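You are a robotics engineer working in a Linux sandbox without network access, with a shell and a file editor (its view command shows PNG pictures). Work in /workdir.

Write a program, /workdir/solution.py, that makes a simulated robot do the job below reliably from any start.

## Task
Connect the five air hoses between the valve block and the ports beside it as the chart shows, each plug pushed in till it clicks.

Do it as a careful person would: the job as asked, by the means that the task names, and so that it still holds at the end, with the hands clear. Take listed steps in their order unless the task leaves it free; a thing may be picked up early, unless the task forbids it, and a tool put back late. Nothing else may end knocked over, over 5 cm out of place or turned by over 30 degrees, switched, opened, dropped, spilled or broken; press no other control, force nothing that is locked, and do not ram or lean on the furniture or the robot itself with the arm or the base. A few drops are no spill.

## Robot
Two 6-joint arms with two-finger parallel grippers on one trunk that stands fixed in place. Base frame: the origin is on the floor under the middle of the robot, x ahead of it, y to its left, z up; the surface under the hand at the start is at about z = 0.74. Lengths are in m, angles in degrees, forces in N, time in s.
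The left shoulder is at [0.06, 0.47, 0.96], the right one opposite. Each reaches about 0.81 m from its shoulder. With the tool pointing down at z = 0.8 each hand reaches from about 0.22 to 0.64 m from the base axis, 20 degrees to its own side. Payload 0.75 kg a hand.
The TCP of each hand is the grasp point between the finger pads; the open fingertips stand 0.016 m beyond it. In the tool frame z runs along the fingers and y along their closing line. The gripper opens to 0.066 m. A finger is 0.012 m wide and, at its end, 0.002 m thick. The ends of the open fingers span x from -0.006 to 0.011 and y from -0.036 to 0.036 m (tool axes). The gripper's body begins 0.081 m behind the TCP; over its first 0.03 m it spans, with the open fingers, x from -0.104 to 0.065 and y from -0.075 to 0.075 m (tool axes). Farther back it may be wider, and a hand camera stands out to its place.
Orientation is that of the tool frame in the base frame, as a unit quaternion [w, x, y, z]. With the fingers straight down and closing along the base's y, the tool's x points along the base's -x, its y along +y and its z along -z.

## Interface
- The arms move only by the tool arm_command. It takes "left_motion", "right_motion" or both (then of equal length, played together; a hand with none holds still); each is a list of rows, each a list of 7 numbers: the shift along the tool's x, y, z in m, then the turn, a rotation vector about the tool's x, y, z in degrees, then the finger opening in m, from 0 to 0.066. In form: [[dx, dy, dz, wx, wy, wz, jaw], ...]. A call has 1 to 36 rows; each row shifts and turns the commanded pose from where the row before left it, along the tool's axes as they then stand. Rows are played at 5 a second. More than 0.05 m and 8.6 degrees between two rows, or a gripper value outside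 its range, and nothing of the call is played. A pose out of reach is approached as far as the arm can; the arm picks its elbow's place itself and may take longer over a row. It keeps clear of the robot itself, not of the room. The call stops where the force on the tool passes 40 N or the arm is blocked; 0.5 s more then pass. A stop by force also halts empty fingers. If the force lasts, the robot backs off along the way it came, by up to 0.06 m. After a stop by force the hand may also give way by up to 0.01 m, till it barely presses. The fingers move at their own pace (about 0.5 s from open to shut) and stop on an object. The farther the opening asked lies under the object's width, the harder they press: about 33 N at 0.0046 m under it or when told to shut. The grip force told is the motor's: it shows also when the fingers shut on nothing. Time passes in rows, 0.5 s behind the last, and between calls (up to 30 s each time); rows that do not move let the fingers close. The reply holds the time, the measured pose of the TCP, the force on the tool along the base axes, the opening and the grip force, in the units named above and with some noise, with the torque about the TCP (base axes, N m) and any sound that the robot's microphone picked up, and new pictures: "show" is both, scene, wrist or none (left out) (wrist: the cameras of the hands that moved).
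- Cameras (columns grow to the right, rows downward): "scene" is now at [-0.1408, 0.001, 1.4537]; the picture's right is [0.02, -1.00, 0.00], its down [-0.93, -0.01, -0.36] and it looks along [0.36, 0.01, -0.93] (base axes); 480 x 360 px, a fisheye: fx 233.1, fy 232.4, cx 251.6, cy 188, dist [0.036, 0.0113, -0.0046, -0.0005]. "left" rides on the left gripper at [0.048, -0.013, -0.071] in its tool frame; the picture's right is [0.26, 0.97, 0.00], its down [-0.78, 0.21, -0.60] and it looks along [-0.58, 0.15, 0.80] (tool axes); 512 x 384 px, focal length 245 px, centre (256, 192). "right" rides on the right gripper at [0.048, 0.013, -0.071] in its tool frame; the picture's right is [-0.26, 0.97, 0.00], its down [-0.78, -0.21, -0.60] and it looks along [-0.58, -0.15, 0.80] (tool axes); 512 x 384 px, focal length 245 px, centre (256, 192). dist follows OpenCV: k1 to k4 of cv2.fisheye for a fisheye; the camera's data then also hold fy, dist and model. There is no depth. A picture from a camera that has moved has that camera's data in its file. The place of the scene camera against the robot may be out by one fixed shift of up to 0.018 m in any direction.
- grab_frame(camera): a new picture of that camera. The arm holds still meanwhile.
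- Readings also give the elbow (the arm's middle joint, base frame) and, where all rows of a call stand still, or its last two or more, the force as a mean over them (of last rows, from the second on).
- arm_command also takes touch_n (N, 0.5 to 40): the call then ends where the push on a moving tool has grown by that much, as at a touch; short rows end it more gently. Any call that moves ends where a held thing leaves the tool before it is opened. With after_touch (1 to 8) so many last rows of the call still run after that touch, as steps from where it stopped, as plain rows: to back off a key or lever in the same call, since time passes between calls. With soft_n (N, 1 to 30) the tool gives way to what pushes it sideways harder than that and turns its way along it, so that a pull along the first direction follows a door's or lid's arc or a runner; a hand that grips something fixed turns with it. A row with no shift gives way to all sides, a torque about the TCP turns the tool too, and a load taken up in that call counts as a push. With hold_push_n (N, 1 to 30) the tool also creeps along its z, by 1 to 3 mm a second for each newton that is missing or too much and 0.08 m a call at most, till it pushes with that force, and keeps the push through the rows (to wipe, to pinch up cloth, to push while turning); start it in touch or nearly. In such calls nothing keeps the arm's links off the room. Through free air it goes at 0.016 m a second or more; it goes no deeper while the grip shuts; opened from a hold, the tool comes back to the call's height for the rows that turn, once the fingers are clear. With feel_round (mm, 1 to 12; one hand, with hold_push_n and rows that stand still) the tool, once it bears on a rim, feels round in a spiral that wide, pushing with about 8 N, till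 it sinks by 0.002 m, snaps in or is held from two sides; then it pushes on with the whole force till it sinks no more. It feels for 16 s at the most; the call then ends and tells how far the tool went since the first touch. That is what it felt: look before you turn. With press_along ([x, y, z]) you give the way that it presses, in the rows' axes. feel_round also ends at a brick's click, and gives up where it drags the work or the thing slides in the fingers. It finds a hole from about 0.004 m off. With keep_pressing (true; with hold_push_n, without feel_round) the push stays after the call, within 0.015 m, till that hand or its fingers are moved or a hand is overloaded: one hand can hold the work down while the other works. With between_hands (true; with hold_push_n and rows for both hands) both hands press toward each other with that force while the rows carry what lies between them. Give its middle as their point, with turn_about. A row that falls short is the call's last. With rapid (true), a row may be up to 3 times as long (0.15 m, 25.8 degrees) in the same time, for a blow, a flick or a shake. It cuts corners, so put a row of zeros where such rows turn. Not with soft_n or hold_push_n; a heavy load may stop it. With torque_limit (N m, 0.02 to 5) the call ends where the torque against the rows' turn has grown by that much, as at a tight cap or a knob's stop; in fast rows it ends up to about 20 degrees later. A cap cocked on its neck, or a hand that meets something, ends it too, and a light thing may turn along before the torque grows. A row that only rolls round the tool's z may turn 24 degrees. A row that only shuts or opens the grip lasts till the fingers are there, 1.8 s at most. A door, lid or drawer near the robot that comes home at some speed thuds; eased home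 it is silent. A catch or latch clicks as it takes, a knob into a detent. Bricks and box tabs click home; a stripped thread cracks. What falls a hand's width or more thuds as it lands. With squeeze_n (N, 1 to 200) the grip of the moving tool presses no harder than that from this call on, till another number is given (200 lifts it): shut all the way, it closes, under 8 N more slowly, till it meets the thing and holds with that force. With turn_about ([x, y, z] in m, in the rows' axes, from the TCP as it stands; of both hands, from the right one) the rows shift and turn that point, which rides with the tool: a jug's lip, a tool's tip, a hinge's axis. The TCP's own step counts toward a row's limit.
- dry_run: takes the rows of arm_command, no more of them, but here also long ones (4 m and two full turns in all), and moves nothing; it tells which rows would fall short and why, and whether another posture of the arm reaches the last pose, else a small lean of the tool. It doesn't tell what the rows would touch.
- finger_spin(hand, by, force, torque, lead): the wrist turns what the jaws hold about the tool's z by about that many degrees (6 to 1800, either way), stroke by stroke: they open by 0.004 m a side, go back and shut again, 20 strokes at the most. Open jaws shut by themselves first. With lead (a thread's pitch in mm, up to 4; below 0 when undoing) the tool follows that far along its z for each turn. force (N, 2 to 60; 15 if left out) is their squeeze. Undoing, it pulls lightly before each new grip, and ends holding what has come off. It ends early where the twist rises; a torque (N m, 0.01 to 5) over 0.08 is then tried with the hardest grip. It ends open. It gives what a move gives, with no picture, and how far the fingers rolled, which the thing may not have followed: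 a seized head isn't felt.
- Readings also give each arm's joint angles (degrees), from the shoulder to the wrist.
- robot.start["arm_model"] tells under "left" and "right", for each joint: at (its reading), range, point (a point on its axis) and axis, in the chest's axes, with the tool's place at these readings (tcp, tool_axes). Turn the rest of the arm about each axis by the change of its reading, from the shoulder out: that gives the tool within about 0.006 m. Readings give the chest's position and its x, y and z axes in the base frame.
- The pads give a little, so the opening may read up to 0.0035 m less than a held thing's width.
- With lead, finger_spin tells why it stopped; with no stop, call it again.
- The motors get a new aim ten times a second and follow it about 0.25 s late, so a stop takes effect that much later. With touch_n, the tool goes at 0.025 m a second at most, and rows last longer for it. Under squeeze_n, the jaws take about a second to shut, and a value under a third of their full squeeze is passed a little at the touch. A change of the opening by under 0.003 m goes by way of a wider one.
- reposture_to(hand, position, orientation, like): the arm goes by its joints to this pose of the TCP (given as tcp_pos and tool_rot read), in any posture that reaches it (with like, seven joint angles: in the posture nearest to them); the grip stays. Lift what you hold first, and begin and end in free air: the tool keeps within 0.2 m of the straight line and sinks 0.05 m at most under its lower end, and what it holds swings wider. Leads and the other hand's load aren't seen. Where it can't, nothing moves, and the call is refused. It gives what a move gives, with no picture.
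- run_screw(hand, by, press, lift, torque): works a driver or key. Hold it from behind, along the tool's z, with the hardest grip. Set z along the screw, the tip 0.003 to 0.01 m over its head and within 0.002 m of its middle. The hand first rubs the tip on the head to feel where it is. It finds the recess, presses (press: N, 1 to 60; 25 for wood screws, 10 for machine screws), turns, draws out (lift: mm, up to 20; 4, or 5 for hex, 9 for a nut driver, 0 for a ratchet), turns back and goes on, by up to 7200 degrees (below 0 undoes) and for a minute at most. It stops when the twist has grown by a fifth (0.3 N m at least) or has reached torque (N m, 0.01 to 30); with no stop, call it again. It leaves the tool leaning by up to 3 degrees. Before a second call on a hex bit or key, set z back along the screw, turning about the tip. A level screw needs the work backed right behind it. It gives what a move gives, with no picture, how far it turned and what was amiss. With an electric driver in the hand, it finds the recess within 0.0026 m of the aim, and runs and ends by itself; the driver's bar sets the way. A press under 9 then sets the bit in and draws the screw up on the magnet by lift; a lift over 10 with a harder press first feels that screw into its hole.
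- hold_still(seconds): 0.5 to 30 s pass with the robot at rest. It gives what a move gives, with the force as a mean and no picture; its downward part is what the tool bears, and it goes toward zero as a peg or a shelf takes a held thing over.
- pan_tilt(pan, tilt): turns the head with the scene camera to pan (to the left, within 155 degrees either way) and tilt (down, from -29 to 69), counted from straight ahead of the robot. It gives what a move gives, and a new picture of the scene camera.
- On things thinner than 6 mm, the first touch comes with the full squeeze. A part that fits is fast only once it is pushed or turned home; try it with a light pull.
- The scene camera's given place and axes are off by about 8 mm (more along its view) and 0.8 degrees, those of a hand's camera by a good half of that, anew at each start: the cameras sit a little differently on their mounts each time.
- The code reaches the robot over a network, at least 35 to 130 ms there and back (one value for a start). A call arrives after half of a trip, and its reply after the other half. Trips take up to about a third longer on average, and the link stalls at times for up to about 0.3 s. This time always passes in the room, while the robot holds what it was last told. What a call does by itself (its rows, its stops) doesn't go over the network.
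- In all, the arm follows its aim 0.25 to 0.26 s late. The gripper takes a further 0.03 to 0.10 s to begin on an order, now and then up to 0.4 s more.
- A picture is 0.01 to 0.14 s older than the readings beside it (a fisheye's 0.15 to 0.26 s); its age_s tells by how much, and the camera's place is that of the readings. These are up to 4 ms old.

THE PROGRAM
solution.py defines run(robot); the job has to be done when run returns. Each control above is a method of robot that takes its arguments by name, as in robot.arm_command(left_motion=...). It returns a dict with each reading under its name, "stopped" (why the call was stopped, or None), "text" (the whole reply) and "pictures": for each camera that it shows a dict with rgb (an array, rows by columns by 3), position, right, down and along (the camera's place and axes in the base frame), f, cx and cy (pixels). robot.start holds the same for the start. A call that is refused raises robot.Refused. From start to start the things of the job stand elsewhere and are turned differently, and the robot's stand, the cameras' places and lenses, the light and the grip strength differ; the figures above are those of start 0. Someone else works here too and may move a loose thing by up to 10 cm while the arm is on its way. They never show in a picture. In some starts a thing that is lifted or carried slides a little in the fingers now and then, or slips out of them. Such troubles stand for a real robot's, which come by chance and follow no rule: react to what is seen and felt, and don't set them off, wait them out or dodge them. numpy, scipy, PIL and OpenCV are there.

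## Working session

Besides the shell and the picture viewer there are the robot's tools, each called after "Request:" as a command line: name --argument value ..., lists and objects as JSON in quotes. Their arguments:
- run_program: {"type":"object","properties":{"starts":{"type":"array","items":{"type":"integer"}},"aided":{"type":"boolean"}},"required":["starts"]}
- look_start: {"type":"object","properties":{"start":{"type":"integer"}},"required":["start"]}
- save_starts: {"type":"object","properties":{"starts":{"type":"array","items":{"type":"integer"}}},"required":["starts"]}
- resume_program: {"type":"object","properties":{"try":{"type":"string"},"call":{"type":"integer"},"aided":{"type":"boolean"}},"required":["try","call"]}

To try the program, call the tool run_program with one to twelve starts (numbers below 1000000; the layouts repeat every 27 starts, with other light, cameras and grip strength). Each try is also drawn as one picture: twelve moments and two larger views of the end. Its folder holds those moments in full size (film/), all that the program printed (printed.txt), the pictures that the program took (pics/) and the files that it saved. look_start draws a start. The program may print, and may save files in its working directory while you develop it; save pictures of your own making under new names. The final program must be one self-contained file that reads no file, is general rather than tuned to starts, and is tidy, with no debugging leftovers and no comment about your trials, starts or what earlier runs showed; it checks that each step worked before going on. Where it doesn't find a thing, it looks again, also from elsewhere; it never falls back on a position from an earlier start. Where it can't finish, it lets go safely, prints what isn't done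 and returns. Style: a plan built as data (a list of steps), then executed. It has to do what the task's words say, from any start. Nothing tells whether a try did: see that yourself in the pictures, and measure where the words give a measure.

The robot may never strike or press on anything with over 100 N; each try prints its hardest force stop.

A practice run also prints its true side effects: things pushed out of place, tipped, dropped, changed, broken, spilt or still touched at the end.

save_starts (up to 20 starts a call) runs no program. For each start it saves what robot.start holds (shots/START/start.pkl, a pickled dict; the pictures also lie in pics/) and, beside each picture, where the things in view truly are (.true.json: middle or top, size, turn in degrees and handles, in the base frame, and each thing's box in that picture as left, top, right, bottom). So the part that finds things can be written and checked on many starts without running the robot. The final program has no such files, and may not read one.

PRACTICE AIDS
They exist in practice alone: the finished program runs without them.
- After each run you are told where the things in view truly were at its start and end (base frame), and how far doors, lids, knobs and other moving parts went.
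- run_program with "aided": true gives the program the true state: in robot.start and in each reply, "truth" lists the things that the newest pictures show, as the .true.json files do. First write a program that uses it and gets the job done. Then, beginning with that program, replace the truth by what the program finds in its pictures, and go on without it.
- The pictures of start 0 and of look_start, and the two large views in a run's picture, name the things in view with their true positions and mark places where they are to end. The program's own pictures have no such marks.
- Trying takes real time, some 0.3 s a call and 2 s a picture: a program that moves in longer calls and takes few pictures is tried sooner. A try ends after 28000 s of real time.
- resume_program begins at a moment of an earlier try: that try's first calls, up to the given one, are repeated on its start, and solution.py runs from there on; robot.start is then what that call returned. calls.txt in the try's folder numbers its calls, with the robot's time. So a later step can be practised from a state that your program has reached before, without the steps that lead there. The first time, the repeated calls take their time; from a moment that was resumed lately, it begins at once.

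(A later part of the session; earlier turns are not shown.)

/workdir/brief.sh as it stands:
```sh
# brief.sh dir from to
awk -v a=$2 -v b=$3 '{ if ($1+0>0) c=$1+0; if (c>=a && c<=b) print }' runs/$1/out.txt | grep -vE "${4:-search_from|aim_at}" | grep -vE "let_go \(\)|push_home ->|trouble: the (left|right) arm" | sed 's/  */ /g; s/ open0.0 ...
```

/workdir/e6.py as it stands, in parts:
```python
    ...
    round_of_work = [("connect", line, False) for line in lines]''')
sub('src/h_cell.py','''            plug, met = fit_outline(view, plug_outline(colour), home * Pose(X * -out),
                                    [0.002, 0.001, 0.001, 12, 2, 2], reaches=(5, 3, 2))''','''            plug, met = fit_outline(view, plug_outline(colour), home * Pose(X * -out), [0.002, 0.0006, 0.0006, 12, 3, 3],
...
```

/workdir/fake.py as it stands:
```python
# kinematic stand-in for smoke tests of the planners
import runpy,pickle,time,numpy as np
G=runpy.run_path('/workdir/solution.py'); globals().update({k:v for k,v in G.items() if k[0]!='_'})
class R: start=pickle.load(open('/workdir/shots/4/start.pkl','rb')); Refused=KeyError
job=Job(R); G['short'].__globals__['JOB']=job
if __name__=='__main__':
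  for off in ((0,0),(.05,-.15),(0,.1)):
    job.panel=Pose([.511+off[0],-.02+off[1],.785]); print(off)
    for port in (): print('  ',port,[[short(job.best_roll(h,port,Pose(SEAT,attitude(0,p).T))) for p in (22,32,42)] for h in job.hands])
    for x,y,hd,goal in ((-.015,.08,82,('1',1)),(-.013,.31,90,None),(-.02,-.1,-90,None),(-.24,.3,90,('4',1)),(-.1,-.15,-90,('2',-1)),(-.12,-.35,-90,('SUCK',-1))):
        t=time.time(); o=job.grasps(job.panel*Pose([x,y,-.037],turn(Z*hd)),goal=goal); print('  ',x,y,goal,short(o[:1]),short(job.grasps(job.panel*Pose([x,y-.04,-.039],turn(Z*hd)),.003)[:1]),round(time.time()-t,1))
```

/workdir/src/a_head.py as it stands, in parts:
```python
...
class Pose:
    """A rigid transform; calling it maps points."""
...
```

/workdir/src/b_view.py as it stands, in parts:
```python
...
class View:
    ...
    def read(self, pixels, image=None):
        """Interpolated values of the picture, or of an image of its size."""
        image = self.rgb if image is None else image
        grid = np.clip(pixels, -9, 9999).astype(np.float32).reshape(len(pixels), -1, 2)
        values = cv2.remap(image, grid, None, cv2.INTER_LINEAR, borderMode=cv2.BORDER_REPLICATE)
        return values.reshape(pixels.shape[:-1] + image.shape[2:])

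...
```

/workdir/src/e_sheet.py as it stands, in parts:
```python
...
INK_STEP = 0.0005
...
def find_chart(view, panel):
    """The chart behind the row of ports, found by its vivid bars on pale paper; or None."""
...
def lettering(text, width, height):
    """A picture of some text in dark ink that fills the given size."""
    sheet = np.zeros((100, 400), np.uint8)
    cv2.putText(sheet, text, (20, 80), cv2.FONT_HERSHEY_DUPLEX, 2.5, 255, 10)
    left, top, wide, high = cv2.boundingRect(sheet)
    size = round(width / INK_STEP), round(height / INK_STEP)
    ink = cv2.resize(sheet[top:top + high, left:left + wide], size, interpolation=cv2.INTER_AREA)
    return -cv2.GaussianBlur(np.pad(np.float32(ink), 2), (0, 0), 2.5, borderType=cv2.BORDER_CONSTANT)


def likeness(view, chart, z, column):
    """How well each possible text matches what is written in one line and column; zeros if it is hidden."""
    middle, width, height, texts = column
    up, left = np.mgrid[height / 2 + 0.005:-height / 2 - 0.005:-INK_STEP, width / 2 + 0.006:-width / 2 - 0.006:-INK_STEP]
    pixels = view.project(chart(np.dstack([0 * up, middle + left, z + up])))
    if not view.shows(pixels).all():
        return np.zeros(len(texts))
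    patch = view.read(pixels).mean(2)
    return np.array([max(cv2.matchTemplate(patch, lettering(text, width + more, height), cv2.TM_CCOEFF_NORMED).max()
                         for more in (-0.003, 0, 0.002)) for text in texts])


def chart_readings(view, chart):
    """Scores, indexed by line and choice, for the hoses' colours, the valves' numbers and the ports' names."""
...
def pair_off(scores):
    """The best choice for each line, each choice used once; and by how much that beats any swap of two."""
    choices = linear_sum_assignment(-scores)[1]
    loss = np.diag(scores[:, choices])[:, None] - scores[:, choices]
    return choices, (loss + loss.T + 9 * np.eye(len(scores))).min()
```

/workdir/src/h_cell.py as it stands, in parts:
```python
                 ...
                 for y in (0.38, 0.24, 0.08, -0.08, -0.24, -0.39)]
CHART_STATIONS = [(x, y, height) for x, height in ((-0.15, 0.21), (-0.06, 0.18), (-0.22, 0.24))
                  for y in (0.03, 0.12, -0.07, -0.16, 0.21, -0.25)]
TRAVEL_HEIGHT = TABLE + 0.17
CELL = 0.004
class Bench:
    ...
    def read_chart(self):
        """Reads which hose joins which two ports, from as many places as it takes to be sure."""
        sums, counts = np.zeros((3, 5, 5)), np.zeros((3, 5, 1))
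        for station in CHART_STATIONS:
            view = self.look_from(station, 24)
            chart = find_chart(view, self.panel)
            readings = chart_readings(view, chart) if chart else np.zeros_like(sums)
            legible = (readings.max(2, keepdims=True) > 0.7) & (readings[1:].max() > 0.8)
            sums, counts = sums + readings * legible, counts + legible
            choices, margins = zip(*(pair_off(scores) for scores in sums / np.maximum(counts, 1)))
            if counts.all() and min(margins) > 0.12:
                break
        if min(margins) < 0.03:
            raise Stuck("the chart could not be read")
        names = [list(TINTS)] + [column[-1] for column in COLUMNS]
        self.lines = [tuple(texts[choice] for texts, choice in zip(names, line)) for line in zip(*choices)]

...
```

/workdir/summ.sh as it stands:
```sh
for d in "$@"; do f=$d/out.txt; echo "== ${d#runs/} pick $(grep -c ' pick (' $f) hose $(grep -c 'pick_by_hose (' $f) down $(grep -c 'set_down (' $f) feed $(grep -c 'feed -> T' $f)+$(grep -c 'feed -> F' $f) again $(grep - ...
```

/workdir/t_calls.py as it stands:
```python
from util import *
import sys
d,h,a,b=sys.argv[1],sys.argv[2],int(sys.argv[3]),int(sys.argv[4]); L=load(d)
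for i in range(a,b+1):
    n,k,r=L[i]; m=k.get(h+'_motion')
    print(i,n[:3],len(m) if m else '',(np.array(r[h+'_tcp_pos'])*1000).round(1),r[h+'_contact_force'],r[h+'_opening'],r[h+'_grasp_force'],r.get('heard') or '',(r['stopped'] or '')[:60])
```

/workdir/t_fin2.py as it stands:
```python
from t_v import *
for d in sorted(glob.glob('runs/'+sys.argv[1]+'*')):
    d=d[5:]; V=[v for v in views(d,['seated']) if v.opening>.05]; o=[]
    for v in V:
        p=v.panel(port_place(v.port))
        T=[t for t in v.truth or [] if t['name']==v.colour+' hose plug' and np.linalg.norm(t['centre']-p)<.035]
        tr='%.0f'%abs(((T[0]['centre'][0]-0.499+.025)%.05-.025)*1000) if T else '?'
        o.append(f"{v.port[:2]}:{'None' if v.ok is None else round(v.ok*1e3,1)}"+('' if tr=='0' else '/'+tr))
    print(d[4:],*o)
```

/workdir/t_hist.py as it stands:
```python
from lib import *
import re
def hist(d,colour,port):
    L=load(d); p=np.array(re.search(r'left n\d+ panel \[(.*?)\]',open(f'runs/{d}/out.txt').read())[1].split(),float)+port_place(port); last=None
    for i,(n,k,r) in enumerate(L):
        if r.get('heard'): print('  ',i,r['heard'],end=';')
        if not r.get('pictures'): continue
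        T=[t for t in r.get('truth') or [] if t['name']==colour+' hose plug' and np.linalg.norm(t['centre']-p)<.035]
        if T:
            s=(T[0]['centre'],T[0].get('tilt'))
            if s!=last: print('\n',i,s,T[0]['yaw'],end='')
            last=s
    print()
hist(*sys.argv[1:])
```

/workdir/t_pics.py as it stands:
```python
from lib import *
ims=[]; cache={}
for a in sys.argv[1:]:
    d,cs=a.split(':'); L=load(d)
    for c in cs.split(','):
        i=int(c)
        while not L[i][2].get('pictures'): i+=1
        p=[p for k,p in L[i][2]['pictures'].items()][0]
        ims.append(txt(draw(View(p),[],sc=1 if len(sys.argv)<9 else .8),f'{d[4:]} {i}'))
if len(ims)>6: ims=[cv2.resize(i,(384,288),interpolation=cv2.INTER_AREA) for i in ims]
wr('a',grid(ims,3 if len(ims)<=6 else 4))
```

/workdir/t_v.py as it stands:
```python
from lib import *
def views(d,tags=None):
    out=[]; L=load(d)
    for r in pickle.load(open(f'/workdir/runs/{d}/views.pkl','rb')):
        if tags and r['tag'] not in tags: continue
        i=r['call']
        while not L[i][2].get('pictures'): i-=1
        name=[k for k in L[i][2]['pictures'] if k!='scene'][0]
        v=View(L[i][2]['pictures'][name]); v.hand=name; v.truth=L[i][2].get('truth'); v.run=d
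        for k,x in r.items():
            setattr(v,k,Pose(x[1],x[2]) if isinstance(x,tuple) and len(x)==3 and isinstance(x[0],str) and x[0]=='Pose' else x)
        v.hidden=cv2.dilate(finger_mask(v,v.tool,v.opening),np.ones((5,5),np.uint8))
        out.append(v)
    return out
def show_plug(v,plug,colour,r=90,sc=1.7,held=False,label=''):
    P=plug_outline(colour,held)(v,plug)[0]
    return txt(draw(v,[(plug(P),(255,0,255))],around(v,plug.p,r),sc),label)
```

View /workdir/v/a.png

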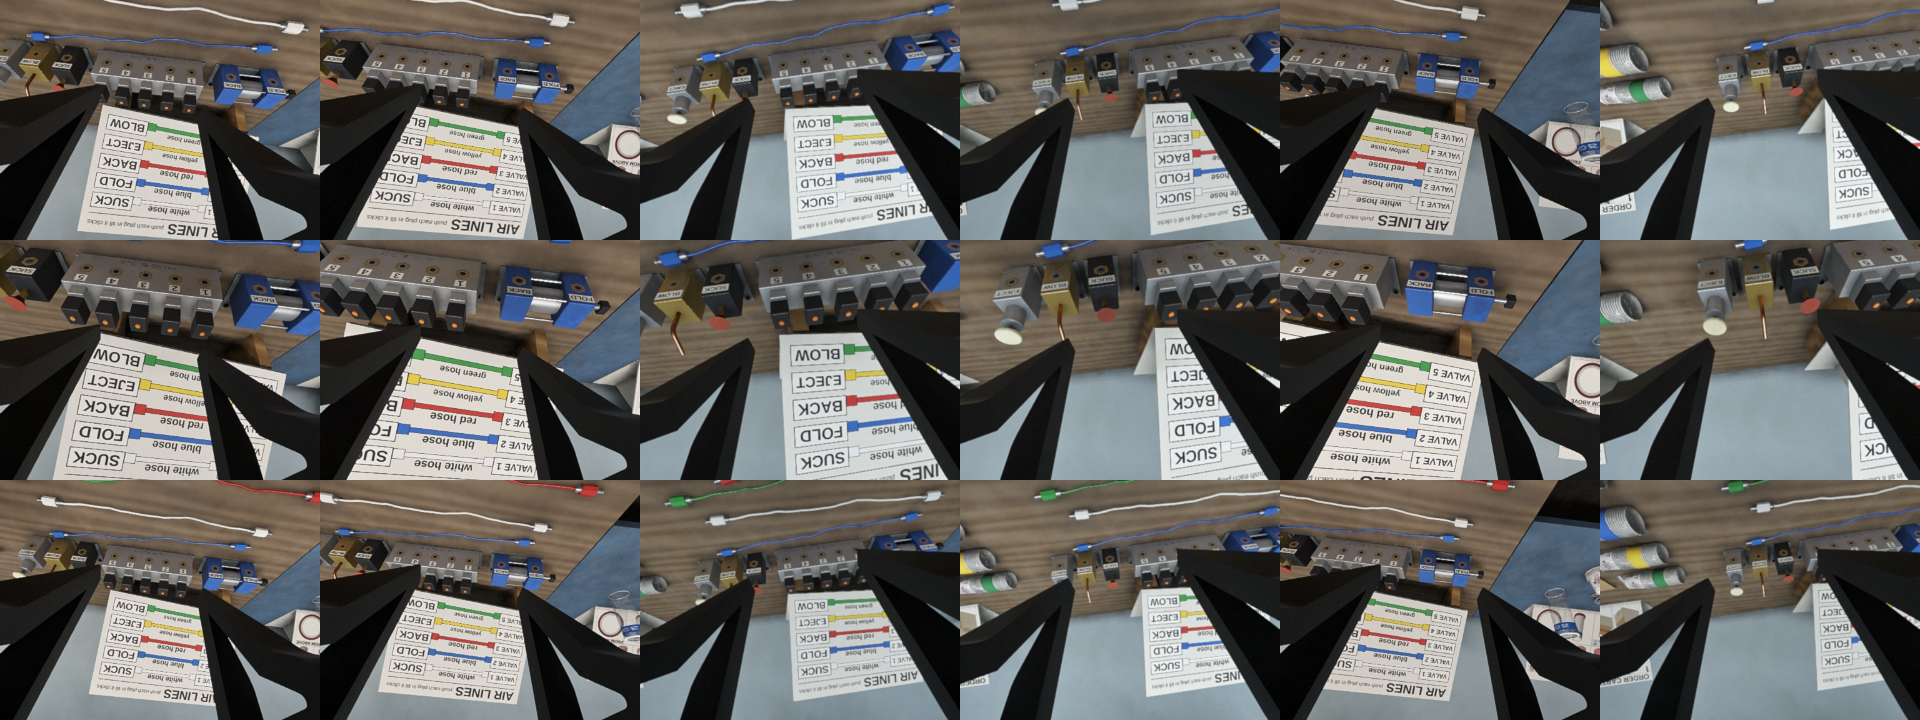

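```bash
cd /workdir && python - <<'E'
s=open('src/h_cell.py').read()
s=s.replace("""CHART_STATIONS = [(x, y, height) for x, height in ((-0.15, 0.21), (-0.06, 0.18), (-0.22, 0.24))
                  for y in (0.03, 0.12, -0.07, -0.16, 0.21, -0.25)]
""","""CHART_STATIONS = [(x, y + aside, height) for x, aside, height in ((-0.22, 0, 0.24), (-0.15, 0, 0.21), (-0.19, 0.04, 0.23))
                  for y in (0.11, 0.02, -0.07, -0.16, 0.20)]
""")
s=s.replace("""            if counts.all() and min(margins) > 0.12:
""","""            if min(margins * np.sqrt(counts.min((1, 2)))) > 0.1:
""")
open('src/h_cell.py','w').write(s)
E
sh mk.sh; python - <<'E'
exec(open('/workdir/fake.py').read().split("if __name__")[0])
import t_v,glob,itertools,sys
for d in sorted(glob.glob('runs/023*')):
    V=t_v.views(d[5:],['chart'])
    V=[V[i] for i in (13,12,14,15,16,1,0,2,3,4) if i<len(V)]
    it=itertools.cycle(V); n=[]
    job.panel=Pose(V[0].panel.p,V[0].panel.R); job.travel=lambda *a,**k:n.append(1) or next(it)
    job.read_chart(); print(d,len(n),''.join(l[0][0]+l[1]+l[2][:2] for l in job.lines))
E
```

```text
runs/023_start17 2 w1SUb2FOr3BAy4EJg5BL
runs/023_start18 3 w1SUb2FOr3BAy4EJg5BL
runs/023_start19 2 w1SUb2FOr3BAy4EJg5BL
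runs/023_start21 8 w1SUb2FOr3BAy4EJg5BL
runs/023_start23 3 w1SUb2FOr3BAy4EJg5BL
runs/023_start24 9 w1SUb2FOr3BAy4EJg5BL
runs/023_start26 2 w1SUb2FOr3BAy4EJg5BL
runs/023_start3 2 w1SUb2FOr3BAy4EJg5BL
```

```bash
cd /workdir && cat > t_ch7.py <<'E'
exec(open('fake.py').read().split("if __name__")[0])
import t_v,glob,itertools,sys,PIL
from PIL import Image, ImageDraw, ImageFont
print(PIL.__version__, ImageFont.load_default(60))
G=likeness.__globals__
data=[]
for d in sorted(glob.glob('runs/02[23]*')):
    V=t_v.views(d[5:],['chart']); panel=Pose(V[0].panel.p,V[0].panel.R)
    for view in V:
        chart = find_chart(view, panel)
        if chart:
            r=chart_readings(view, chart)
            if (r[1].max(1)>0.7).all() and r[1:].max()>.8: data.append((view,chart))
print(len(data))
def ev(tag):
    M=[];B=[];N=[]
    for view,chart in data:
        r=chart_readings(view,chart); c,m=pair_off(r[1]); M.append(m*(1 if (c==np.arange(5)).all() else -1)); B.append(r[1].max(1).min()); N+= [x for x in r[2].max(1) if x>0]
    print(tag, np.percentile(M,[0,10,50]).round(3), np.percentile(B,[0,10,50]).round(2), np.percentile(N,[0,10,50]).round(2))
ev('now')
for stroke in (0,1,2):
  for blur in (2.0,2.8):
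    def lettering(text,width,height):
        sheet=Image.new('L',(400,100)); ImageDraw.Draw(sheet).text((20,10),text,255,ImageFont.load_default(70),stroke_width=stroke)
        ink=sheet.crop(sheet.getbbox()).resize((round(width / INK_STEP), round(height / INK_STEP)),Image.BOX)
        return -cv2.GaussianBlur(np.pad(np.float32(ink), 2), (0, 0), blur, borderType=cv2.BORDER_CONSTANT)
    G['lettering']=lettering; ev((stroke,blur))
E
python t_ch7.py
```

```text
12.3.0 <PIL.ImageFont.FreeTypeFont object at 0x7fd08e77e510>
33
now [-0.007  0.013  0.113] [0.77 0.82 0.87] [0.87 0.89 0.91]
(0, 2.0) [-0.018  0.107  0.237] [0.69 0.71 0.77] [0.7  0.77 0.83]
(0, 2.8) [-0.003  0.082  0.175] [0.74 0.76 0.84] [0.78 0.84 0.87]
(1, 2.0) [-0.014  0.089  0.208] [0.72 0.73 0.85] [0.75 0.83 0.87]
(1, 2.8) [-0.003  0.068  0.167] [0.76 0.82 0.88] [0.82 0.86 0.9 ]
(2, 2.0) [-0.004  0.078  0.205] [0.74 0.78 0.87] [0.79 0.84 0.88]
(2, 2.8) [-0.017  0.066  0.155] [0.76 0.85 0.87] [0.83 0.85 0.89]
```

```bash
cd /workdir && python - <<'E'
s=open('src/e_sheet.py').read()
a=s.index('    sheet = np.zeros((100, 400), np.uint8)'); b=s.index('def likeness')
s=s[:a]+'''    sheet = Image.new("L", (400, 100))
    ImageDraw.Draw(sheet).text((20, 10), text, 255, ImageFont.load_default(70), stroke_width=2)
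    ink = sheet.crop(sheet.getbbox()).resize((round(width / INK_STEP), round(height / INK_STEP)), Image.BOX)
    return -cv2.GaussianBlur(np.pad(np.float32(ink), 2), (0, 0), 2.3, borderType=cv2.BORDER_CONSTANT)


'''+s[b:]
s=s.replace('def lettering(','@cache\ndef lettering(')
open('src/e_sheet.py','w').write(s)
E
sed -n 1,30p src/a_head.py
```

```text
"""Connects five air hoses between the valve block and the ports beside it."""
from itertools import product

import cv2
import numpy as np
from scipy import ndimage as ndi
from scipy.optimize import least_squares, linear_sum_assignment
from scipy.spatial.transform import Rotation

X, Y, Z = np.eye(3)
TABLE = 0.74


# ---------------------------------------------------------------- geometry

def unit(v):
    v = np.asarray(v, float)
    return v / (np.linalg.norm(v, axis=-1, keepdims=True) + 1e-12)


def turn(vector):
    """Rotation matrix of a rotation vector in degrees."""
    return cv2.Rodrigues(np.radians(np.asarray(vector, float)))[0]


def turn_of(matrix):
    """Rotation vector, in degrees, of a rotation matrix."""
    return Rotation.from_matrix(matrix).as_rotvec(degrees=True)
```

```bash
cd /workdir && python - <<'E'
s=open('src/a_head.py').read()
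s=s.replace("from itertools import product\n","from functools import cache\nfrom itertools import product\n").replace("import numpy as np\n","import numpy as np\nfrom PIL import Image, ImageDraw, ImageFont\n",1)
open('src/a_head.py','w').write(s)
E
sh mk.sh; python - <<'E'
exec(open('/workdir/fake.py').read().split("if __name__")[0])
import t_v,glob,itertools,sys
for d in sorted(glob.glob('runs/023*')):
    V=t_v.views(d[5:],['chart'])
    V=[V[i] for i in (13,12,14,15,16,1,0,2,3,4) if i<len(V)]
    it=itertools.cycle(V); n=[]
    job.panel=Pose(V[0].panel.p,V[0].panel.R); job.travel=lambda *a,**k:n.append(1) or next(it)
    job.read_chart(); print(d,len(n),''.join(l[0][0]+l[1]+l[2][:2] for l in job.lines))
E
```

```text
runs/023_start17 2 w1SUb2FOr3BAy4EJg5BL
runs/023_start18 3 w1SUb2FOr3BAy4EJg5BL
runs/023_start19 2 w1SUb2FOr3BAy4EJg5BL
runs/023_start21 2 w1SUb2FOr3BAy4EJg5BL
runs/023_start23 3 w1SUb2FOr3BAy4EJg5BL
runs/023_start24 3 w1SUb2FOr3BAy4EJg5BL
runs/023_start26 2 w1SUb2FOr3BAy4EJg5BL
runs/023_start3 2 w1SUb2FOr3BAy4EJg5BL
```

Request:
run_program --starts '[17,24]' --aided true

```text
start 17: the program ran to its end; ended at 1268 s after 551 calls; force stops 1, the hardest at 40 N; side effects: none; picture: runs/024_start17/film.png
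truly, at the start (base frame, m): blue air hose middle [0.492, 0.17, 0.743]; blue hose plug middle [0.504, 0.402, 0.748], turned 176.0 degrees; blue hose plug middle [0.491, -0.063, 0.748], turned -178.0 degrees; white air hose middle [0.475, -0.044, 0.744]; white hose plug middle [0.501, 0.188, 0.748], turned 174.0 degrees; white hose plug middle [0.453, -0.276, 0.748], turned 175.0 degrees; red air hose middle [0.433, 0.059, 0.743]; red hose plug middle [0.465, 0.286, 0.748], turned -179.0 degrees; red hose plug middle [0.335, -0.147, 0.748], turned 146.0 degrees; green air hose middle [0.362, 0.1, 0.743]; green hose plug middle [0.384, 0.331, 0.748], turned 176.0 degrees; green hose plug middle [0.31, -0.125, 0.748], turned 159.0 degrees; yellow air hose middle [0.274, 0.183, 0.743]; yellow hose plug middle [0.265, 0.416, 0.748], turned -178.0 degrees; yellow hose plug middle [0.283, -0.05, 0.748], turned -178.0 degrees
truly, at the end (base frame, m): blue air hose middle [0.395, 0.222, 0.76]; blue hose plug middle [0.499, 0.125, 0.785], turned -90.0 degrees; white air hose middle [0.4, 0.027, 0.76]; white hose plug middle [0.499, 0.17, 0.785], turned 90.0 degrees; white hose plug middle [0.499, -0.095, 0.785], turned -90.0 degrees; red air hose middle [0.412, 0.111, 0.76]; red hose plug middle [0.497, 0.08, 0.785], turned -89.0 degrees; green air hose middle [0.384, -0.105, 0.764]; green hose plug middle [0.499, -0.01, 0.785], turned -90.0 degrees; yellow air hose middle [0.393, -0.097, 0.767]; yellow hose plug middle [0.499, 0.035, 0.785], turned 90.0 degrees; red-banded pack middle [0.307, -0.474, 0.765], turned 0.0 degrees; blue-banded pack middle [0.392, -0.474, 0.765], turned 0.0 degrees; yellow-banded pack middle [0.477, -0.474, 0.765], turned 0.0 degrees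; green-banded pack middle [0.562, -0.474, 0.765], turned 0.0 degrees; order carton left bottom flap middle [0.335, -0.71, 0.749], turned to 0.0 degrees (shut 90.0, open 0.0)
truly, parts that move: order carton left bottom flap turns from 90 (shut) to 0 (open) degrees: 0 at the start, 0 to 0 on the way, 0 at the end

start 24: the program ran to its end; ended at 927 s after 427 calls; force stops 0; side effects: none; picture: runs/024_start24/film.png
truly, at the start (base frame, m): blue air hose middle [0.471, -0.063, 0.743]; blue hose plug middle [0.469, 0.17, 0.748], turned -179.0 degrees; blue hose plug middle [0.475, -0.295, 0.748], turned -173.0 degrees; white air hose middle [0.497, -0.207, 0.744]; white hose plug middle [0.453, 0.019, 0.748], turned -177.0 degrees; white hose plug middle [0.532, -0.436, 0.748], turned -175.0 degrees; red air hose middle [0.414, -0.029, 0.743]; red hose plug middle [0.394, 0.204, 0.748], turned -175.0 degrees; red hose plug middle [0.434, -0.261, 0.748], turned -175.0 degrees; green air hose middle [0.383, -0.176, 0.744]; green hose plug middle [0.39, 0.056, 0.748], turned -174.0 degrees; green hose plug middle [0.364, -0.408, 0.748], turned 176.0 degrees; yellow air hose middle [0.381, -0.148, 0.743]; yellow hose plug middle [0.341, 0.075, 0.748], turned 173.0 degrees; yellow hose plug middle [0.423, -0.372, 0.748], turned 179.0 degrees
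truly, at the end (base frame, m): blue air hose middle [0.438, 0.03, 0.76]; blue hose plug middle [0.549, 0.145, 0.785], turned 90.0 degrees; blue hose plug middle [0.549, -0.075, 0.785], turned -90.0 degrees; white air hose middle [0.447, -0.163, 0.758]; white hose plug middle [0.549, -0.03, 0.785], turned 90.0 degrees; white hose plug middle [0.549, -0.295, 0.785], turned -90.0 degrees; red air hose middle [0.432, -0.03, 0.761]; red hose plug middle [0.549, 0.055, 0.785], turned 89.0 degrees; red hose plug middle [0.549, -0.12, 0.785], turned -90.0 degrees; green air hose middle [0.438, -0.278, 0.76]; green hose plug middle [0.549, -0.36, 0.785], turned -90.0 degrees; yellow air hose middle [0.444, -0.289, 0.763]; yellow hose plug middle [0.549, -0.425, 0.785], turned -90.0 degrees; red-banded pack middle [0.357, -0.674, 0.765], turned 0.0 degrees; blue-banded pack middle [0.442, -0.674, 0.765], turned 0.0 degrees; yellow-banded pack middle [0.527, -0.674, 0.765], turned 0.0 degrees
```

```bash
cd /workdir; sh summ.sh runs/024_*; python t_fin2.py 024; grep -nE "push_again|plug_in_port|stops|check_ports|pop" runs/024_start17/out.txt | cut -c1-150
```

```text
== 024_start17 pick 19 hose 4 down 8 feed 10+0 again 0 real 1109 cpu 131
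      1  the left arm was stopped: the arm was blocked; the comman
      1  the left arm was stopped: the force on the tool passed its
== 024_start24 pick 13 hose 2 down 2 feed 10+0 again 0 real 763 cpu 92
      1  something is in the fingers' way
start17 FO:-0.5 BA:-0.1 1:0.0 2:-0.9 3:0.7/2 3:0.6/2 3:0.6/2 4:-0.8 5:-1.1 SU:0.4 SU:-0.0 BL:-0.3 EJ:0.3
start24 FO:-0.3 BA:2.4 BA:-0.5 BA:-0.1 1:0.0 2:-0.8 3:-0.3 4:-0.6 5:-0.6 SU:0.3 BL:-0.1 EJ:-0.7
269: 535  check_ports ()
270: 550  check_ports ()
271: 550  check_ports ()
```

View /workdir/runs/024_start17/film.png

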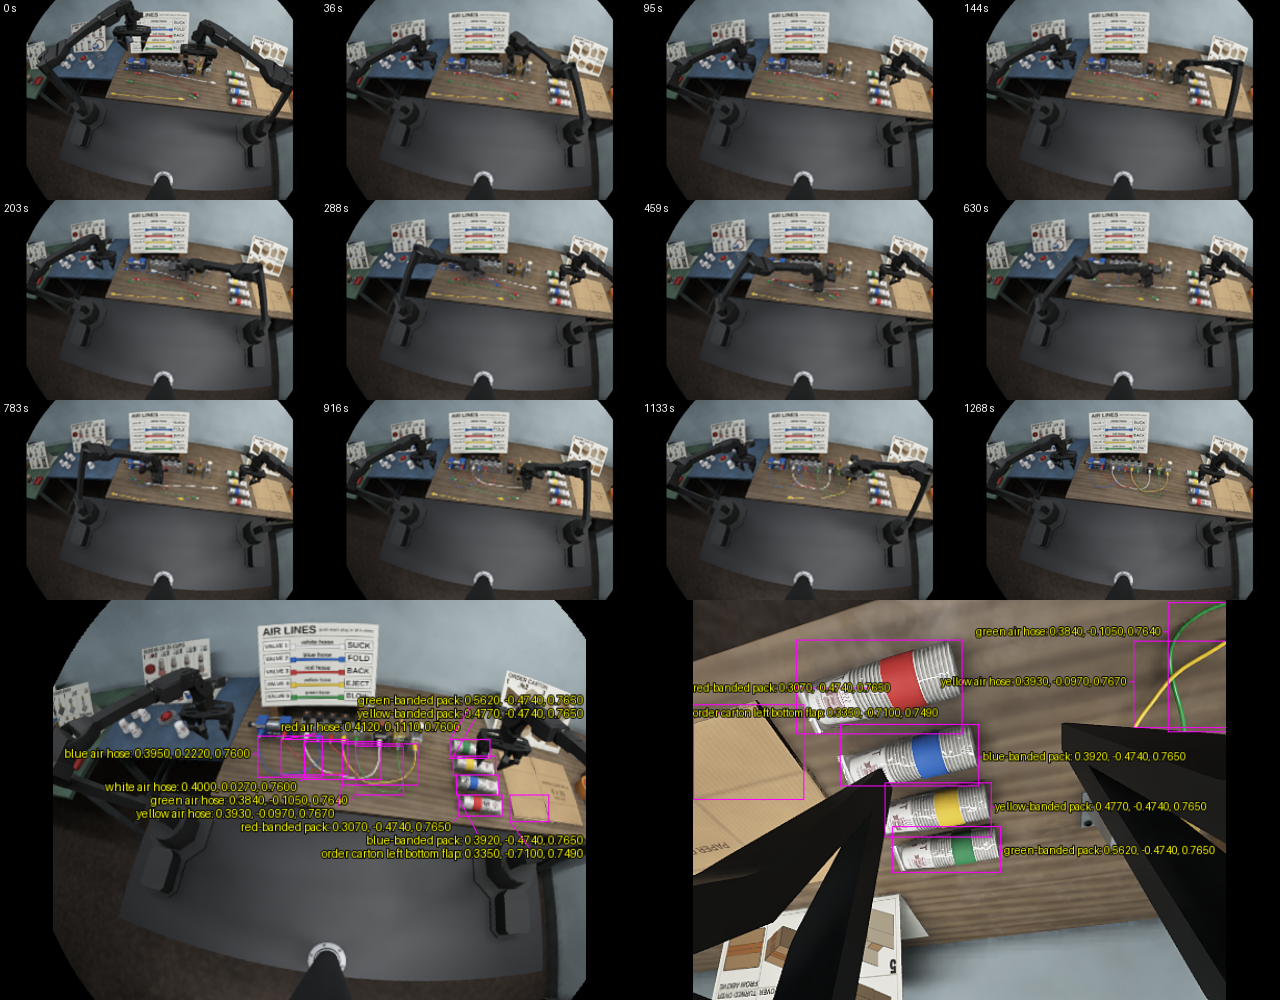

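```bash
cd /workdir && python t_hist.py 024_start17 red 3 | cut -c1-600; grep -nE "trouble|!" runs/024_start17/out.txt | cut -c1-170; grep -E "push_home \(|pick \(|pick_by_hose \(|draw_thr" runs/024_start17/out.txt | cut -c1-90
```

```text
   151 snap;   185 snap;   224 snap;
 273 ([0.475, 0.079, 0.787], 90) -90.0   287 snap;
 291 ([0.499, 0.08, 0.785], 90) -90.0
 326 ([0.497, 0.079, 0.785], 91) -89.0
 328 ([0.497, 0.08, 0.785], 90) -89.0   358 snap;   393 snap;   430 snap;   467 snap;   499 snap;   531 snap;
156: 303      ! None row 1 (left hand): the force on the tool passed its limit a 1, the hardest at 40 N
157:  trouble: the left arm was stopped in row 1 (left hand): the force on the tool passed its limit at 40 N (the readings are from after the stop); the commanded pose is
172: 318      ! None row 4 (left hand): the held thing left the tool; the comman 1, the hardest at 40 N
176: 323    ! None row 11 (left hand): the arm was blocked; the commanded pose 2, the hardest at 40 N
177:  trouble: the left arm was stopped in row 11 (left hand): the arm was blocked; the commanded pose is now the measured one
  37  pick (white <-53 -355 7.7 h-98 t-1>)
  49  pick (red <-43 202 6.8 h85 t0>)
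  62  pick (blue <-30 -107 7.9 h97 t2>)
  67    pick_by_hose (blue <-21 -142 9.8 h-92 t4>)
  81  pick (white <-10 96 8.2 h90 t-1>)
  87    pick_by_hose (white <-19 90 10.8 h57 t-3>)
 101  pick (blue <-7 250 8.2 h-93 t-1>)
 127  pick (blue <-170 262 6.6 h40 t0> (FOLD 1))
 135  push_home (blue FOLD)
 158  pick (blue <-159 -125 7.4 h-89 t-0> (2 -1))
 167  push_home (blue 2)
 198  pick (red <-111 209 7.5 h100 t-0> (BACK 1))
 207  push_home (red BACK)
 231  pick (red <-166 -222 7.3 h-110 t0> (3 -1))
 246  pick (red <-98 -197 7.6 h-81 t0> (3 -1))
 262  pick (red <-147 -176 7.0 h-57 t-0> (3 -1))
 270  push_home (red 3)
 295  pick (white <-147 102 7.7 h96 t-2> (1 1))
 297    pick_by_hose (white <-149 99 12.3 h100 t-4>)
 308  pick (white <-135 102 8.1 h87 t1> (1 1))
 310    pick_by_hose (white <-137 102 18.8 h92 t-3>)
 333  pick (white <-121 23 7.8 h110 t-0> (1 1))
 342  push_home (white 1)
 368  pick (white <-107 -310 7.1 h-83 t-3> (SUCK -1))
 375  push_home (white SUCK)
 406  pick (green <-207 -222 7.7 h-92 t-1> (BLOW -1))
 413  draw_through (<-102 228 7.7 h72 t0> (5 1))
 414  push_home (green BLOW)
 441  pick (green <-160 -34 7.6 h88 t-1> (5 1))
 449  push_home (green 5)
 475  pick (yellow <-227 -128 7.2 h-88 t-0> (EJECT -1))
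 482  push_home (yellow EJECT)
 506  pick (yellow <-241 51 7.8 h103 t-1> (4 1))
 513  push_home (yellow 4)
```

```bash
cd /workdir; sh brief.sh 024_start17 292 342 "search_from|aim_at" 170; python t_pics.py 024_start17:297,300,306,310,313,318,326,328
```

```text
 295 pick (white <-147 102 7.7 h96 t-2> (1 1))
 295 choose -> (True G(l f0 p22 l0 j29 room34 ease18))
 297 spot_plug -> <-149 99 12.3 h100 t-4> crowd0.15 err[-4.5 1.1 0. ] 0 tilt85
 297 choose -> (False G(l f0 p22 l0 j29 room39 ease16))
 297 is_covered -> COVERED
 297 pick_by_hose (white <-149 99 12.3 h100 t-4>)
 299 choose -> (<-133 27 6.0 h90 t0>)
 299 choose -> (False G(l f0 p0 l0 j19 room42 ease22))
 300 spot_hose -> <-133 25 6.0 h90 t0>
 300 choose -> (False G(l f0 p0 l0 j19 room43 ease22))
 302 go -> False off[-0.3 0.6 3.3] 0 F[-5.4 7. 8.3] open0.0195
 303 ! None the force on the tool passed its limit a 1, the hardest at 40 N
 308 pick (white <-135 102 8.1 h87 t1> (1 1))
 308 choose -> (True G(l f0 p22 l0 j29 room31 ease20))
 310 spot_plug -> <-137 102 18.8 h92 t-3> crowd0.11 err[-4.3 -0.4 1.6] -1 tilt90
 310 choose -> (False G(l f0 p22 l0 j29 room42 ease23))
 310 is_covered -> COVERED
 310 pick_by_hose (white <-137 102 18.8 h92 t-3>)
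 312 choose -> (<-132 9 6.0 h90 t0>)
 312 choose -> (False G(l f0 p-12 l0 j19 room35 ease24))
 313 spot_hose -> <-131 9 6.0 h90 t0>
 313 choose -> (False G(l f0 p-12 l0 j19 room35 ease24))
 315 go -> False off[0.8 0.6 4.3] 0 F[-1.2 3.4 11.4] open0.0192
 318 ! None the held thing left the tool; the comman 1, the hardest at 40 N
 321 close_on -> open0.0028
 322 pick -> False held[-88.5 5. -13.4] p-12 met0.63 open0.0028 err[-14.3 45.9 16.8] 7 tilt76
 322 set_down (white (1 1))
 323 ! None the arm was blocked; the commanded pose 2, the hardest at 40 N
 333 pick (white <-121 23 7.8 h110 t-0> (1 1))
 333 choose -> (True G(l f0 p22 l8 j29 room14 ease3))
 334 spot_plug -> <-121 20 12.4 h106 t-3> crowd0.07 err[-3.3 -0. 1.2] 1 tilt90
 334 choose -> (False G(l f0 p22 l4 j29 room25 ease8))
 334 slide_for -> SLIDE
 342 pick -> True held[ 3.5 -0.3 11.5] p19 met0.7 err[-4.3 0.3 -0.1] -0 tilt90
 342 push_home (white 1)
```

View /workdir/v/a.png

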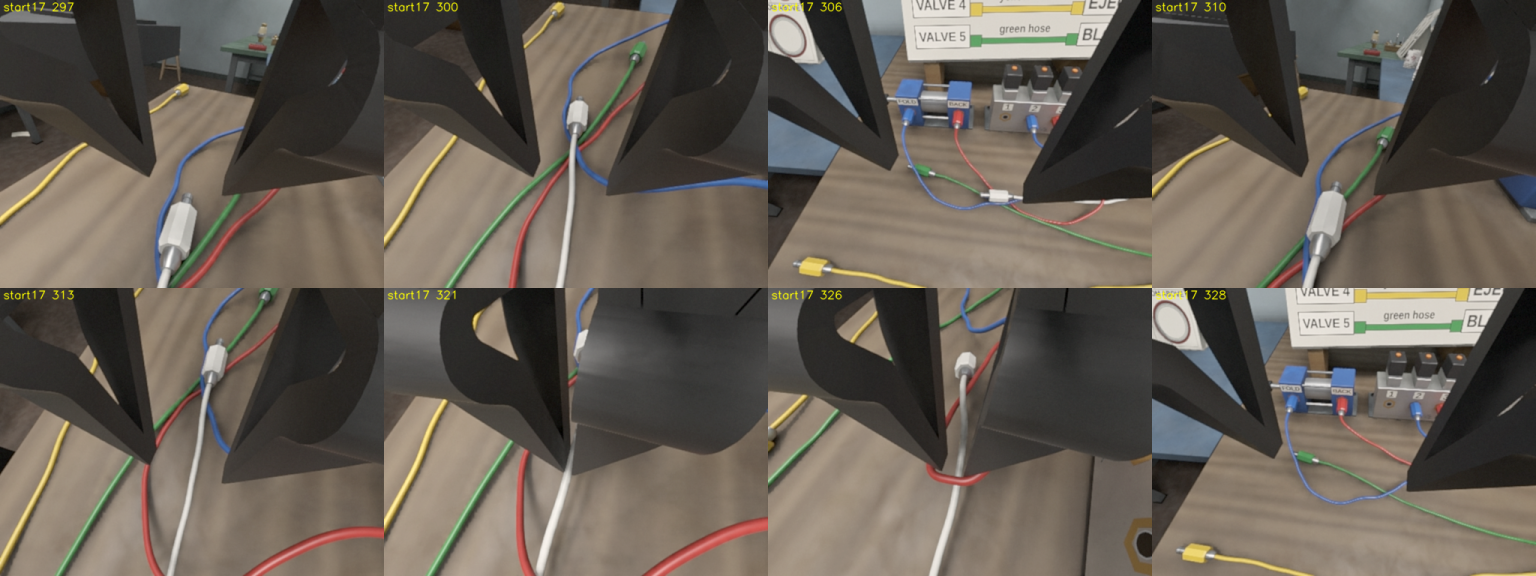

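```bash
cd /workdir && python t_calls.py 024_start17 left 300 326 | cut -c1-170; cat src/f_hand.py
```

```text
300 arm 20 [376.8 112.9 800. ] [-2.3, 3.9, 1.7] 0.036 0.0  
301 arm 5 [377.5 112.  765.1] [-0.6, 1.1, 1.9] 0.019 0.0  
302 arm 6 [376.9 112.7 757. ] [-5.4, 7.0, 8.3] 0.0195 1.7  
303 arm 3 [375.  112.6 757.3] [-1.2, 0.4, 0.6] 0.012 0.0  stopped in row 1 (left hand): the force on the tool passed i
304 arm 4 [377.5 112.6 757.3] [1.1, -1.2, 0.2] 0.0655 0.1  
305 rep  [377.5 112.9 757.3] [1.4, -0.5, 1.3] 0.0658 0.1  
306 arm 23 [306.5 237.5 954.1] [3.3, -3.6, -0.3] 0.0658 0.0  
307 arm 8 [299.9 377.1 981.7] [3.9, -2.0, 0.4] 0.0658 0.0  
308 arm  [299.6 377.3 981.6] [2.8, -1.8, -0.2] 0.0658 0.1  
309 arm  [299.2 377.6 981.6] [2.4, -1.5, 0.2] 0.0658 0.1  
310 arm 24 [373.4 186.4 799.8] [-3.6, 2.9, 0.3] 0.0358 0.0  
311 arm 4 [373.6 186.3 799.9] [-3.2, 2.3, 1.3] 0.0658 0.1  
312 arm 21 [292.6 124.2 905.2] [-2.6, 2.9, -1.0] 0.0658 0.0  
313 arm 27 [379.4  98.  799.7] [-2.4, 3.5, 1.4] 0.0358 0.2  
314 arm 5 [381.8  96.7 763.8] [-3.0, 4.3, 1.8] 0.0188 0.1  
315 arm 6 [381.9  97.8 758. ] [-1.2, 3.4, 11.4] 0.0192 1.2  
316 arm 4 [379.9  97.4 758. ] [-8.4, 8.8, 16.8] 0.0092 3.3  
317 arm 2 [379.7  96.6 758.4] [0.4, 0.7, 1.3] 0.0083 0.1  
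318 arm 4 [379.3  96.1 758.5] [-1.0, 1.9, 0.7] 0.0036 2.7  stopped in row 4 (left hand): the held thing left the tool; 
319 arm 4 [379.6  95.9 758.5] [-1.5, 1.1, 0.0] 0.0028 32.3  
320 rep  [379.6  96.5 758.4] [0.0, 0.3, -0.8] 0.0028 32.9  
321 arm 5 [379.8  95.3 784.7] [1.6, -1.9, -3.3] 0.0028 32.5  
322 arm 6 [384.   47.  784.1] [-3.4, 4.7, 0.9] 0.0028 32.8  
323 arm 11 [432.8  -2.4 768.1] [7.6, -6.1, -2.4] 0.0027 33.5  stopped in row 11 (left hand): the arm was blocked; the comm
324 arm 4 [431.6  -2.7 768.6] [5.9, -2.9, -1.9] 0.0076 0.0  
325 rep  [433.6  -1.3 768.9] [1.9, -0.1, -0.1] 0.0077 0.0  
326 arm 5 [429.7   3.  796.3] [5.9, -7.3, -2.2] 0.0108 0.1  


# ---------------------------------------------------------------- a hand

WIDE = 0.066
FINGERS_DOWN = np.diag([-1.0, 1.0, -1.0])
# Spread of an arm's faults: six joint zeros, the wrist's sag, the tool's and the shoulder's place.
FAULT_SPREAD = np.r_[1, 1, 1, 3, 3, 3, 5, np.full(3, 0.002), np.full(3, 0.002)]
# Degrees by which the joints trail their aims: by friction alone, and for each metre that the hand is held out.
FRICTION_LAG = np.array([0.14, 0, 0.1, 0.14, 0.14, 0.14])
LOADED_FRICTION_LAG, SAG = np.array([0, 1.55, 1.1, 0, 0, 0]), np.array([0, 2.4, 1.2, 0, 0, 0])
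# N m for each degree that a joint is kept from its aim.
STIFFNESS = np.array([1.3, 4.6, 3.9, 1.3, 2.5, 0.3])


class Stuck(Exception):
    """A step could not be done as planned."""


def attitude(yaw=0.0, pitch=0.0, lean=0.0):
    """Tool axes: the fingers point down and `pitch` toward the heading `yaw`, leaning about that heading."""
    return turn(Z * yaw) @ turn(X * lean) @ turn(Y * -pitch) @ FINGERS_DOWN


class Hand:
    """An arm with its gripper and camera. Poses are true ones: readings corrected by the known faults."""

    def __init__(self, robot, name):
        start = robot.start
        self.robot, self.name, self.side = robot, name, 1 if name == "left" else -1
        self.arm = Kinematics(start["arm_model"][name], Pose(start["chest position"]))
        self.faults = np.zeros(len(FAULT_SPREAD))
        self.note(start)
        self.aim, self.adrift, self.jaw = self.read, True, WIDE
        self.drag, self.trim, self.push = np.zeros(6), np.zeros(6), np.zeros(3)
        view = View(start["pictures"][name])
        self.stated_mount = self.mount = self.read.inv() * view.pose
        self.focal, self.finger_views = view.focal, []
        self.rest = Pose([0.30, 0.38 * self.side, TABLE + 0.24], attitude())

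    def note(self, reply):
        w, x, y, z = reply[f"{self.name}_tool_rot"]
        self.read = Pose(reply[f"{self.name}_tcp_pos"], Rotation.from_quat([x, y, z, w]).as_matrix())
        self.q = self.arm.refine(np.array(reply[f"{self.name}_joint angles"])[self.arm.used], self.read)
        self.force = np.array(reply[f"{self.name}_contact_force"])
        self.opening, self.squeeze = reply[f"{self.name}_opening"], reply[f"{self.name}_grasp_force"]
        self.clicked = any(sound in str(reply.get("heard")) for sound in ("snap", "click"))
        self.reply = reply

    def joint_faults(self, q):
        tool, jacobian = self.arm.forward(q)
        lever = np.degrees(jacobian[2]) + np.cross(jacobian[3:].T, tool.R @ Z * -0.12)[:, 2]
        return self.faults[:6] + self.faults[6] * lever * [0, 0, 0, 1, 1, 0]

    def pose_at(self, q):
        return Pose(self.faults[10:]) * self.arm.forward(q + self.joint_faults(q))[0] * Pose(self.faults[7:10])

    @property
    def pose(self):
        return self.pose_at(self.q)

    def posture(self, pose):
        return self.arm.posture(pose.shifted(-self.faults[10:] - pose.R @ self.faults[7:10]))

    def joints_for(self, pose):
        """Joint readings at which the tool truly has this pose."""
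        q = self.posture(pose)
        if q is None:
            raise Stuck(f"the {self.name} arm cannot reach {np.round(pose.p, 3)}")
        return q - self.joint_faults(q - self.faults[:6])

    def ease(self, pose):
        """Degrees by which a pose keeps clear of a stretched arm, a straight wrist and the joints' ends."""
        q = self.posture(pose)
        if q is None:
            return -90.0
        q -= self.faults[:6]
        ends = np.minimum(q - self.arm.range[:, 0], self.arm.range[:, 1] - q).min()
        return min((q[2] - 20) / 2, q[4] - 8, (130 - abs(q[3])) / 3, ends - 6)

    def toward(self, near, place):
        """Joint readings with the wrist of `near` that bring the tool to a place, or as close as the arm reaches."""
        target = self.arm.forward(near)[0].shifted(place - self.pose_at(near).p)
        inward = unit((self.arm.points[1] - place) * [1, 1, 0])
        for short in np.arange(0, 0.1, 0.005):
            q = self.arm.refine(near, target.shifted(inward * short), joints=3)
            if q[2] > 16 and q[1] < self.arm.range[1, 1] - 2:
                break
        return q

    def route(self, q, pose, via=(), pace=1.0):
        """Joint readings on the way to a pose. The tool runs straight from point to point, and the
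        wrist turns evenly: between the first and the last point of `via`, if there are several."""
        goal = self.joints_for(pose)
        corners = np.array([self.pose_at(q).p, *via, pose.p])
        lengths = np.linalg.norm(np.diff(corners, axis=0), axis=1) + 1e-6
        shares = lengths * ([0, *np.ones(len(via) - 1), 0] if len(via) > 1 else 1)
        marks = np.r_[0, np.cumsum(shares)] / shares.sum()
        path = [q]
        for leg, length in enumerate(lengths):
            swing = np.abs(goal - q).max() * (marks[leg + 1] - marks[leg])
            for along in np.linspace(0, 1, int(max(length / 0.035, swing / 7.5) / pace) + 2)[1:]:
                wrist = (q + (goal - q) * np.interp(along, (0, 1), marks[leg:leg + 2]))[3:]
                place = corners[leg] + (corners[leg + 1] - corners[leg]) * along
                path.append(self.toward(np.r_[path[-1][:3], wrist], place))
        return np.array(path[:-1] + [goal])

    def play(self, aims, rest=0, **options):
        """Sends a series of aims (in the robot's own reckoning) as rows. Tells why they were stopped."""
        rows = []
        for aim in aims:
            gap = self.aim.gap_to(aim)
            count = int(max(np.linalg.norm(gap[:3]) / 0.048, np.linalg.norm(gap[3:]) / 8.4)) + 1
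            for _ in range(count):
                after = self.aim.moved(gap / count)
                step, self.aim = self.aim.inv() * after, after
                rows.append([*step.p.tolist(), *turn_of(step.R).tolist(), self.jaw])
        rows += [[0.0] * 6 + [self.jaw]] * rest
        show = options.pop("show", "none")
        for first in range(0, len(rows), 36):
            motion = {f"{self.name}_motion": rows[first:first + 36]}
            self.note(self.robot.arm_command(**motion, **options, show=show if first + 36 >= len(rows) else "none"))
            if self.reply["stopped"] or "out of reach" in self.reply["text"]:
                self.adrift = True
                return self.reply["stopped"] or "sent out of reach"
        return None

    def aim_for(self, q):
        """The aim that brings the joints to q, against weight and friction, and gives the wanted push."""
        levers = np.degrees(self.arm.forward(q)[1][:3])
        friction = self.drag * (FRICTION_LAG + LOADED_FRICTION_LAG * np.abs(levers[2]))
        return self.arm.forward(q + SAG * levers[2] + friction + self.trim + self.push @ levers / STIFFNESS)[0]

    def anchor(self):
        """Sets the robot's aim, which a stop leaves unknown, so that the tool stays where it is."""
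        self.drag, self.push = np.zeros(6), np.zeros(3)
        self.aim, self.adrift = self.aim_for(self.q), False
        x, y, z, w = Rotation.from_matrix(self.aim.R).as_quat()
        try:
            self.note(self.robot.reposture_to(hand=self.name, position=self.aim.p.tolist(), orientation=[w, x, y, z],
                                              like=list(self.reply[f"{self.name}_joint angles"])))
        except self.robot.Refused:
            self.aim, self.adrift = self.read, True

    def go(self, pose, via=(), jaw=None, pace=1.0, rest=1, touch=None, push=0.0, free=True, look=False):
        """Moves to a pose and ends there with a push. Moves that end in `free` air trim the aim.

        With `look` it returns the camera's view; with `touch`, whether that force ended the move."""
        if self.adrift:
            self.anchor()
        path, aims = self.route(self.q, pose, via, pace), []
        self.jaw = self.jaw if jaw is None else float(jaw)
        for left, before, q in zip(range(len(path) - 1, 0, -1), path, path[1:]):
            self.drag = np.clip(self.drag + (q - before) / 0.08, -1, 1)
            self.trim *= np.exp(-np.abs(q - before) / 12)
            self.push += (push - self.push) / left
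            aims.append(self.aim_for(q))
        if touch:
            return bool(self.play(aims, rest, touch_n=touch))
        stopped = self.play(aims, rest + look, show="wrist" if look else "none")
        if stopped:
            raise Stuck(f"the {self.name} arm was {stopped}")
        if free:
            self.trim = np.clip(self.trim + 0.6 * np.clip(path[-1] - self.q, -0.4, 0.4), -0.7, 0.7)
        return self.view() if look else None

    def settle(self, pose, within, across):
        """Corrects till the fingertips are where the pose wants them, as seen along `across`."""
        for _ in range(5):
            if np.linalg.norm(np.cross(pose(Z * 0.012) - self.pose(Z * 0.012), across)) < within:
                break
            self.go(pose)

    def grip(self, jaw):
        """Opens or shuts the fingers; once more if a stop has halted them."""
        self.jaw = float(jaw)
        if self.play([], rest=4):
            self.play([], rest=4)

    def look(self):
        self.play([], rest=1, show="wrist")
        return self.view()

    def view(self):
        """The hand camera's latest picture."""
        view = View(self.reply["pictures"][self.name])
        view.q, view.opening = self.q, self.opening
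        return self.place(view)

    def place(self, view):
        """Gives a view the camera's pose and lens as they are now known, and masks the fingers."""
        view.tool = self.pose_at(view.q)
        view.pose, view.focal = view.tool * self.mount, self.focal
        view.hidden = cv2.dilate(finger_mask(view, view.tool, view.opening), np.ones((5, 5), np.uint8))
        return view
```

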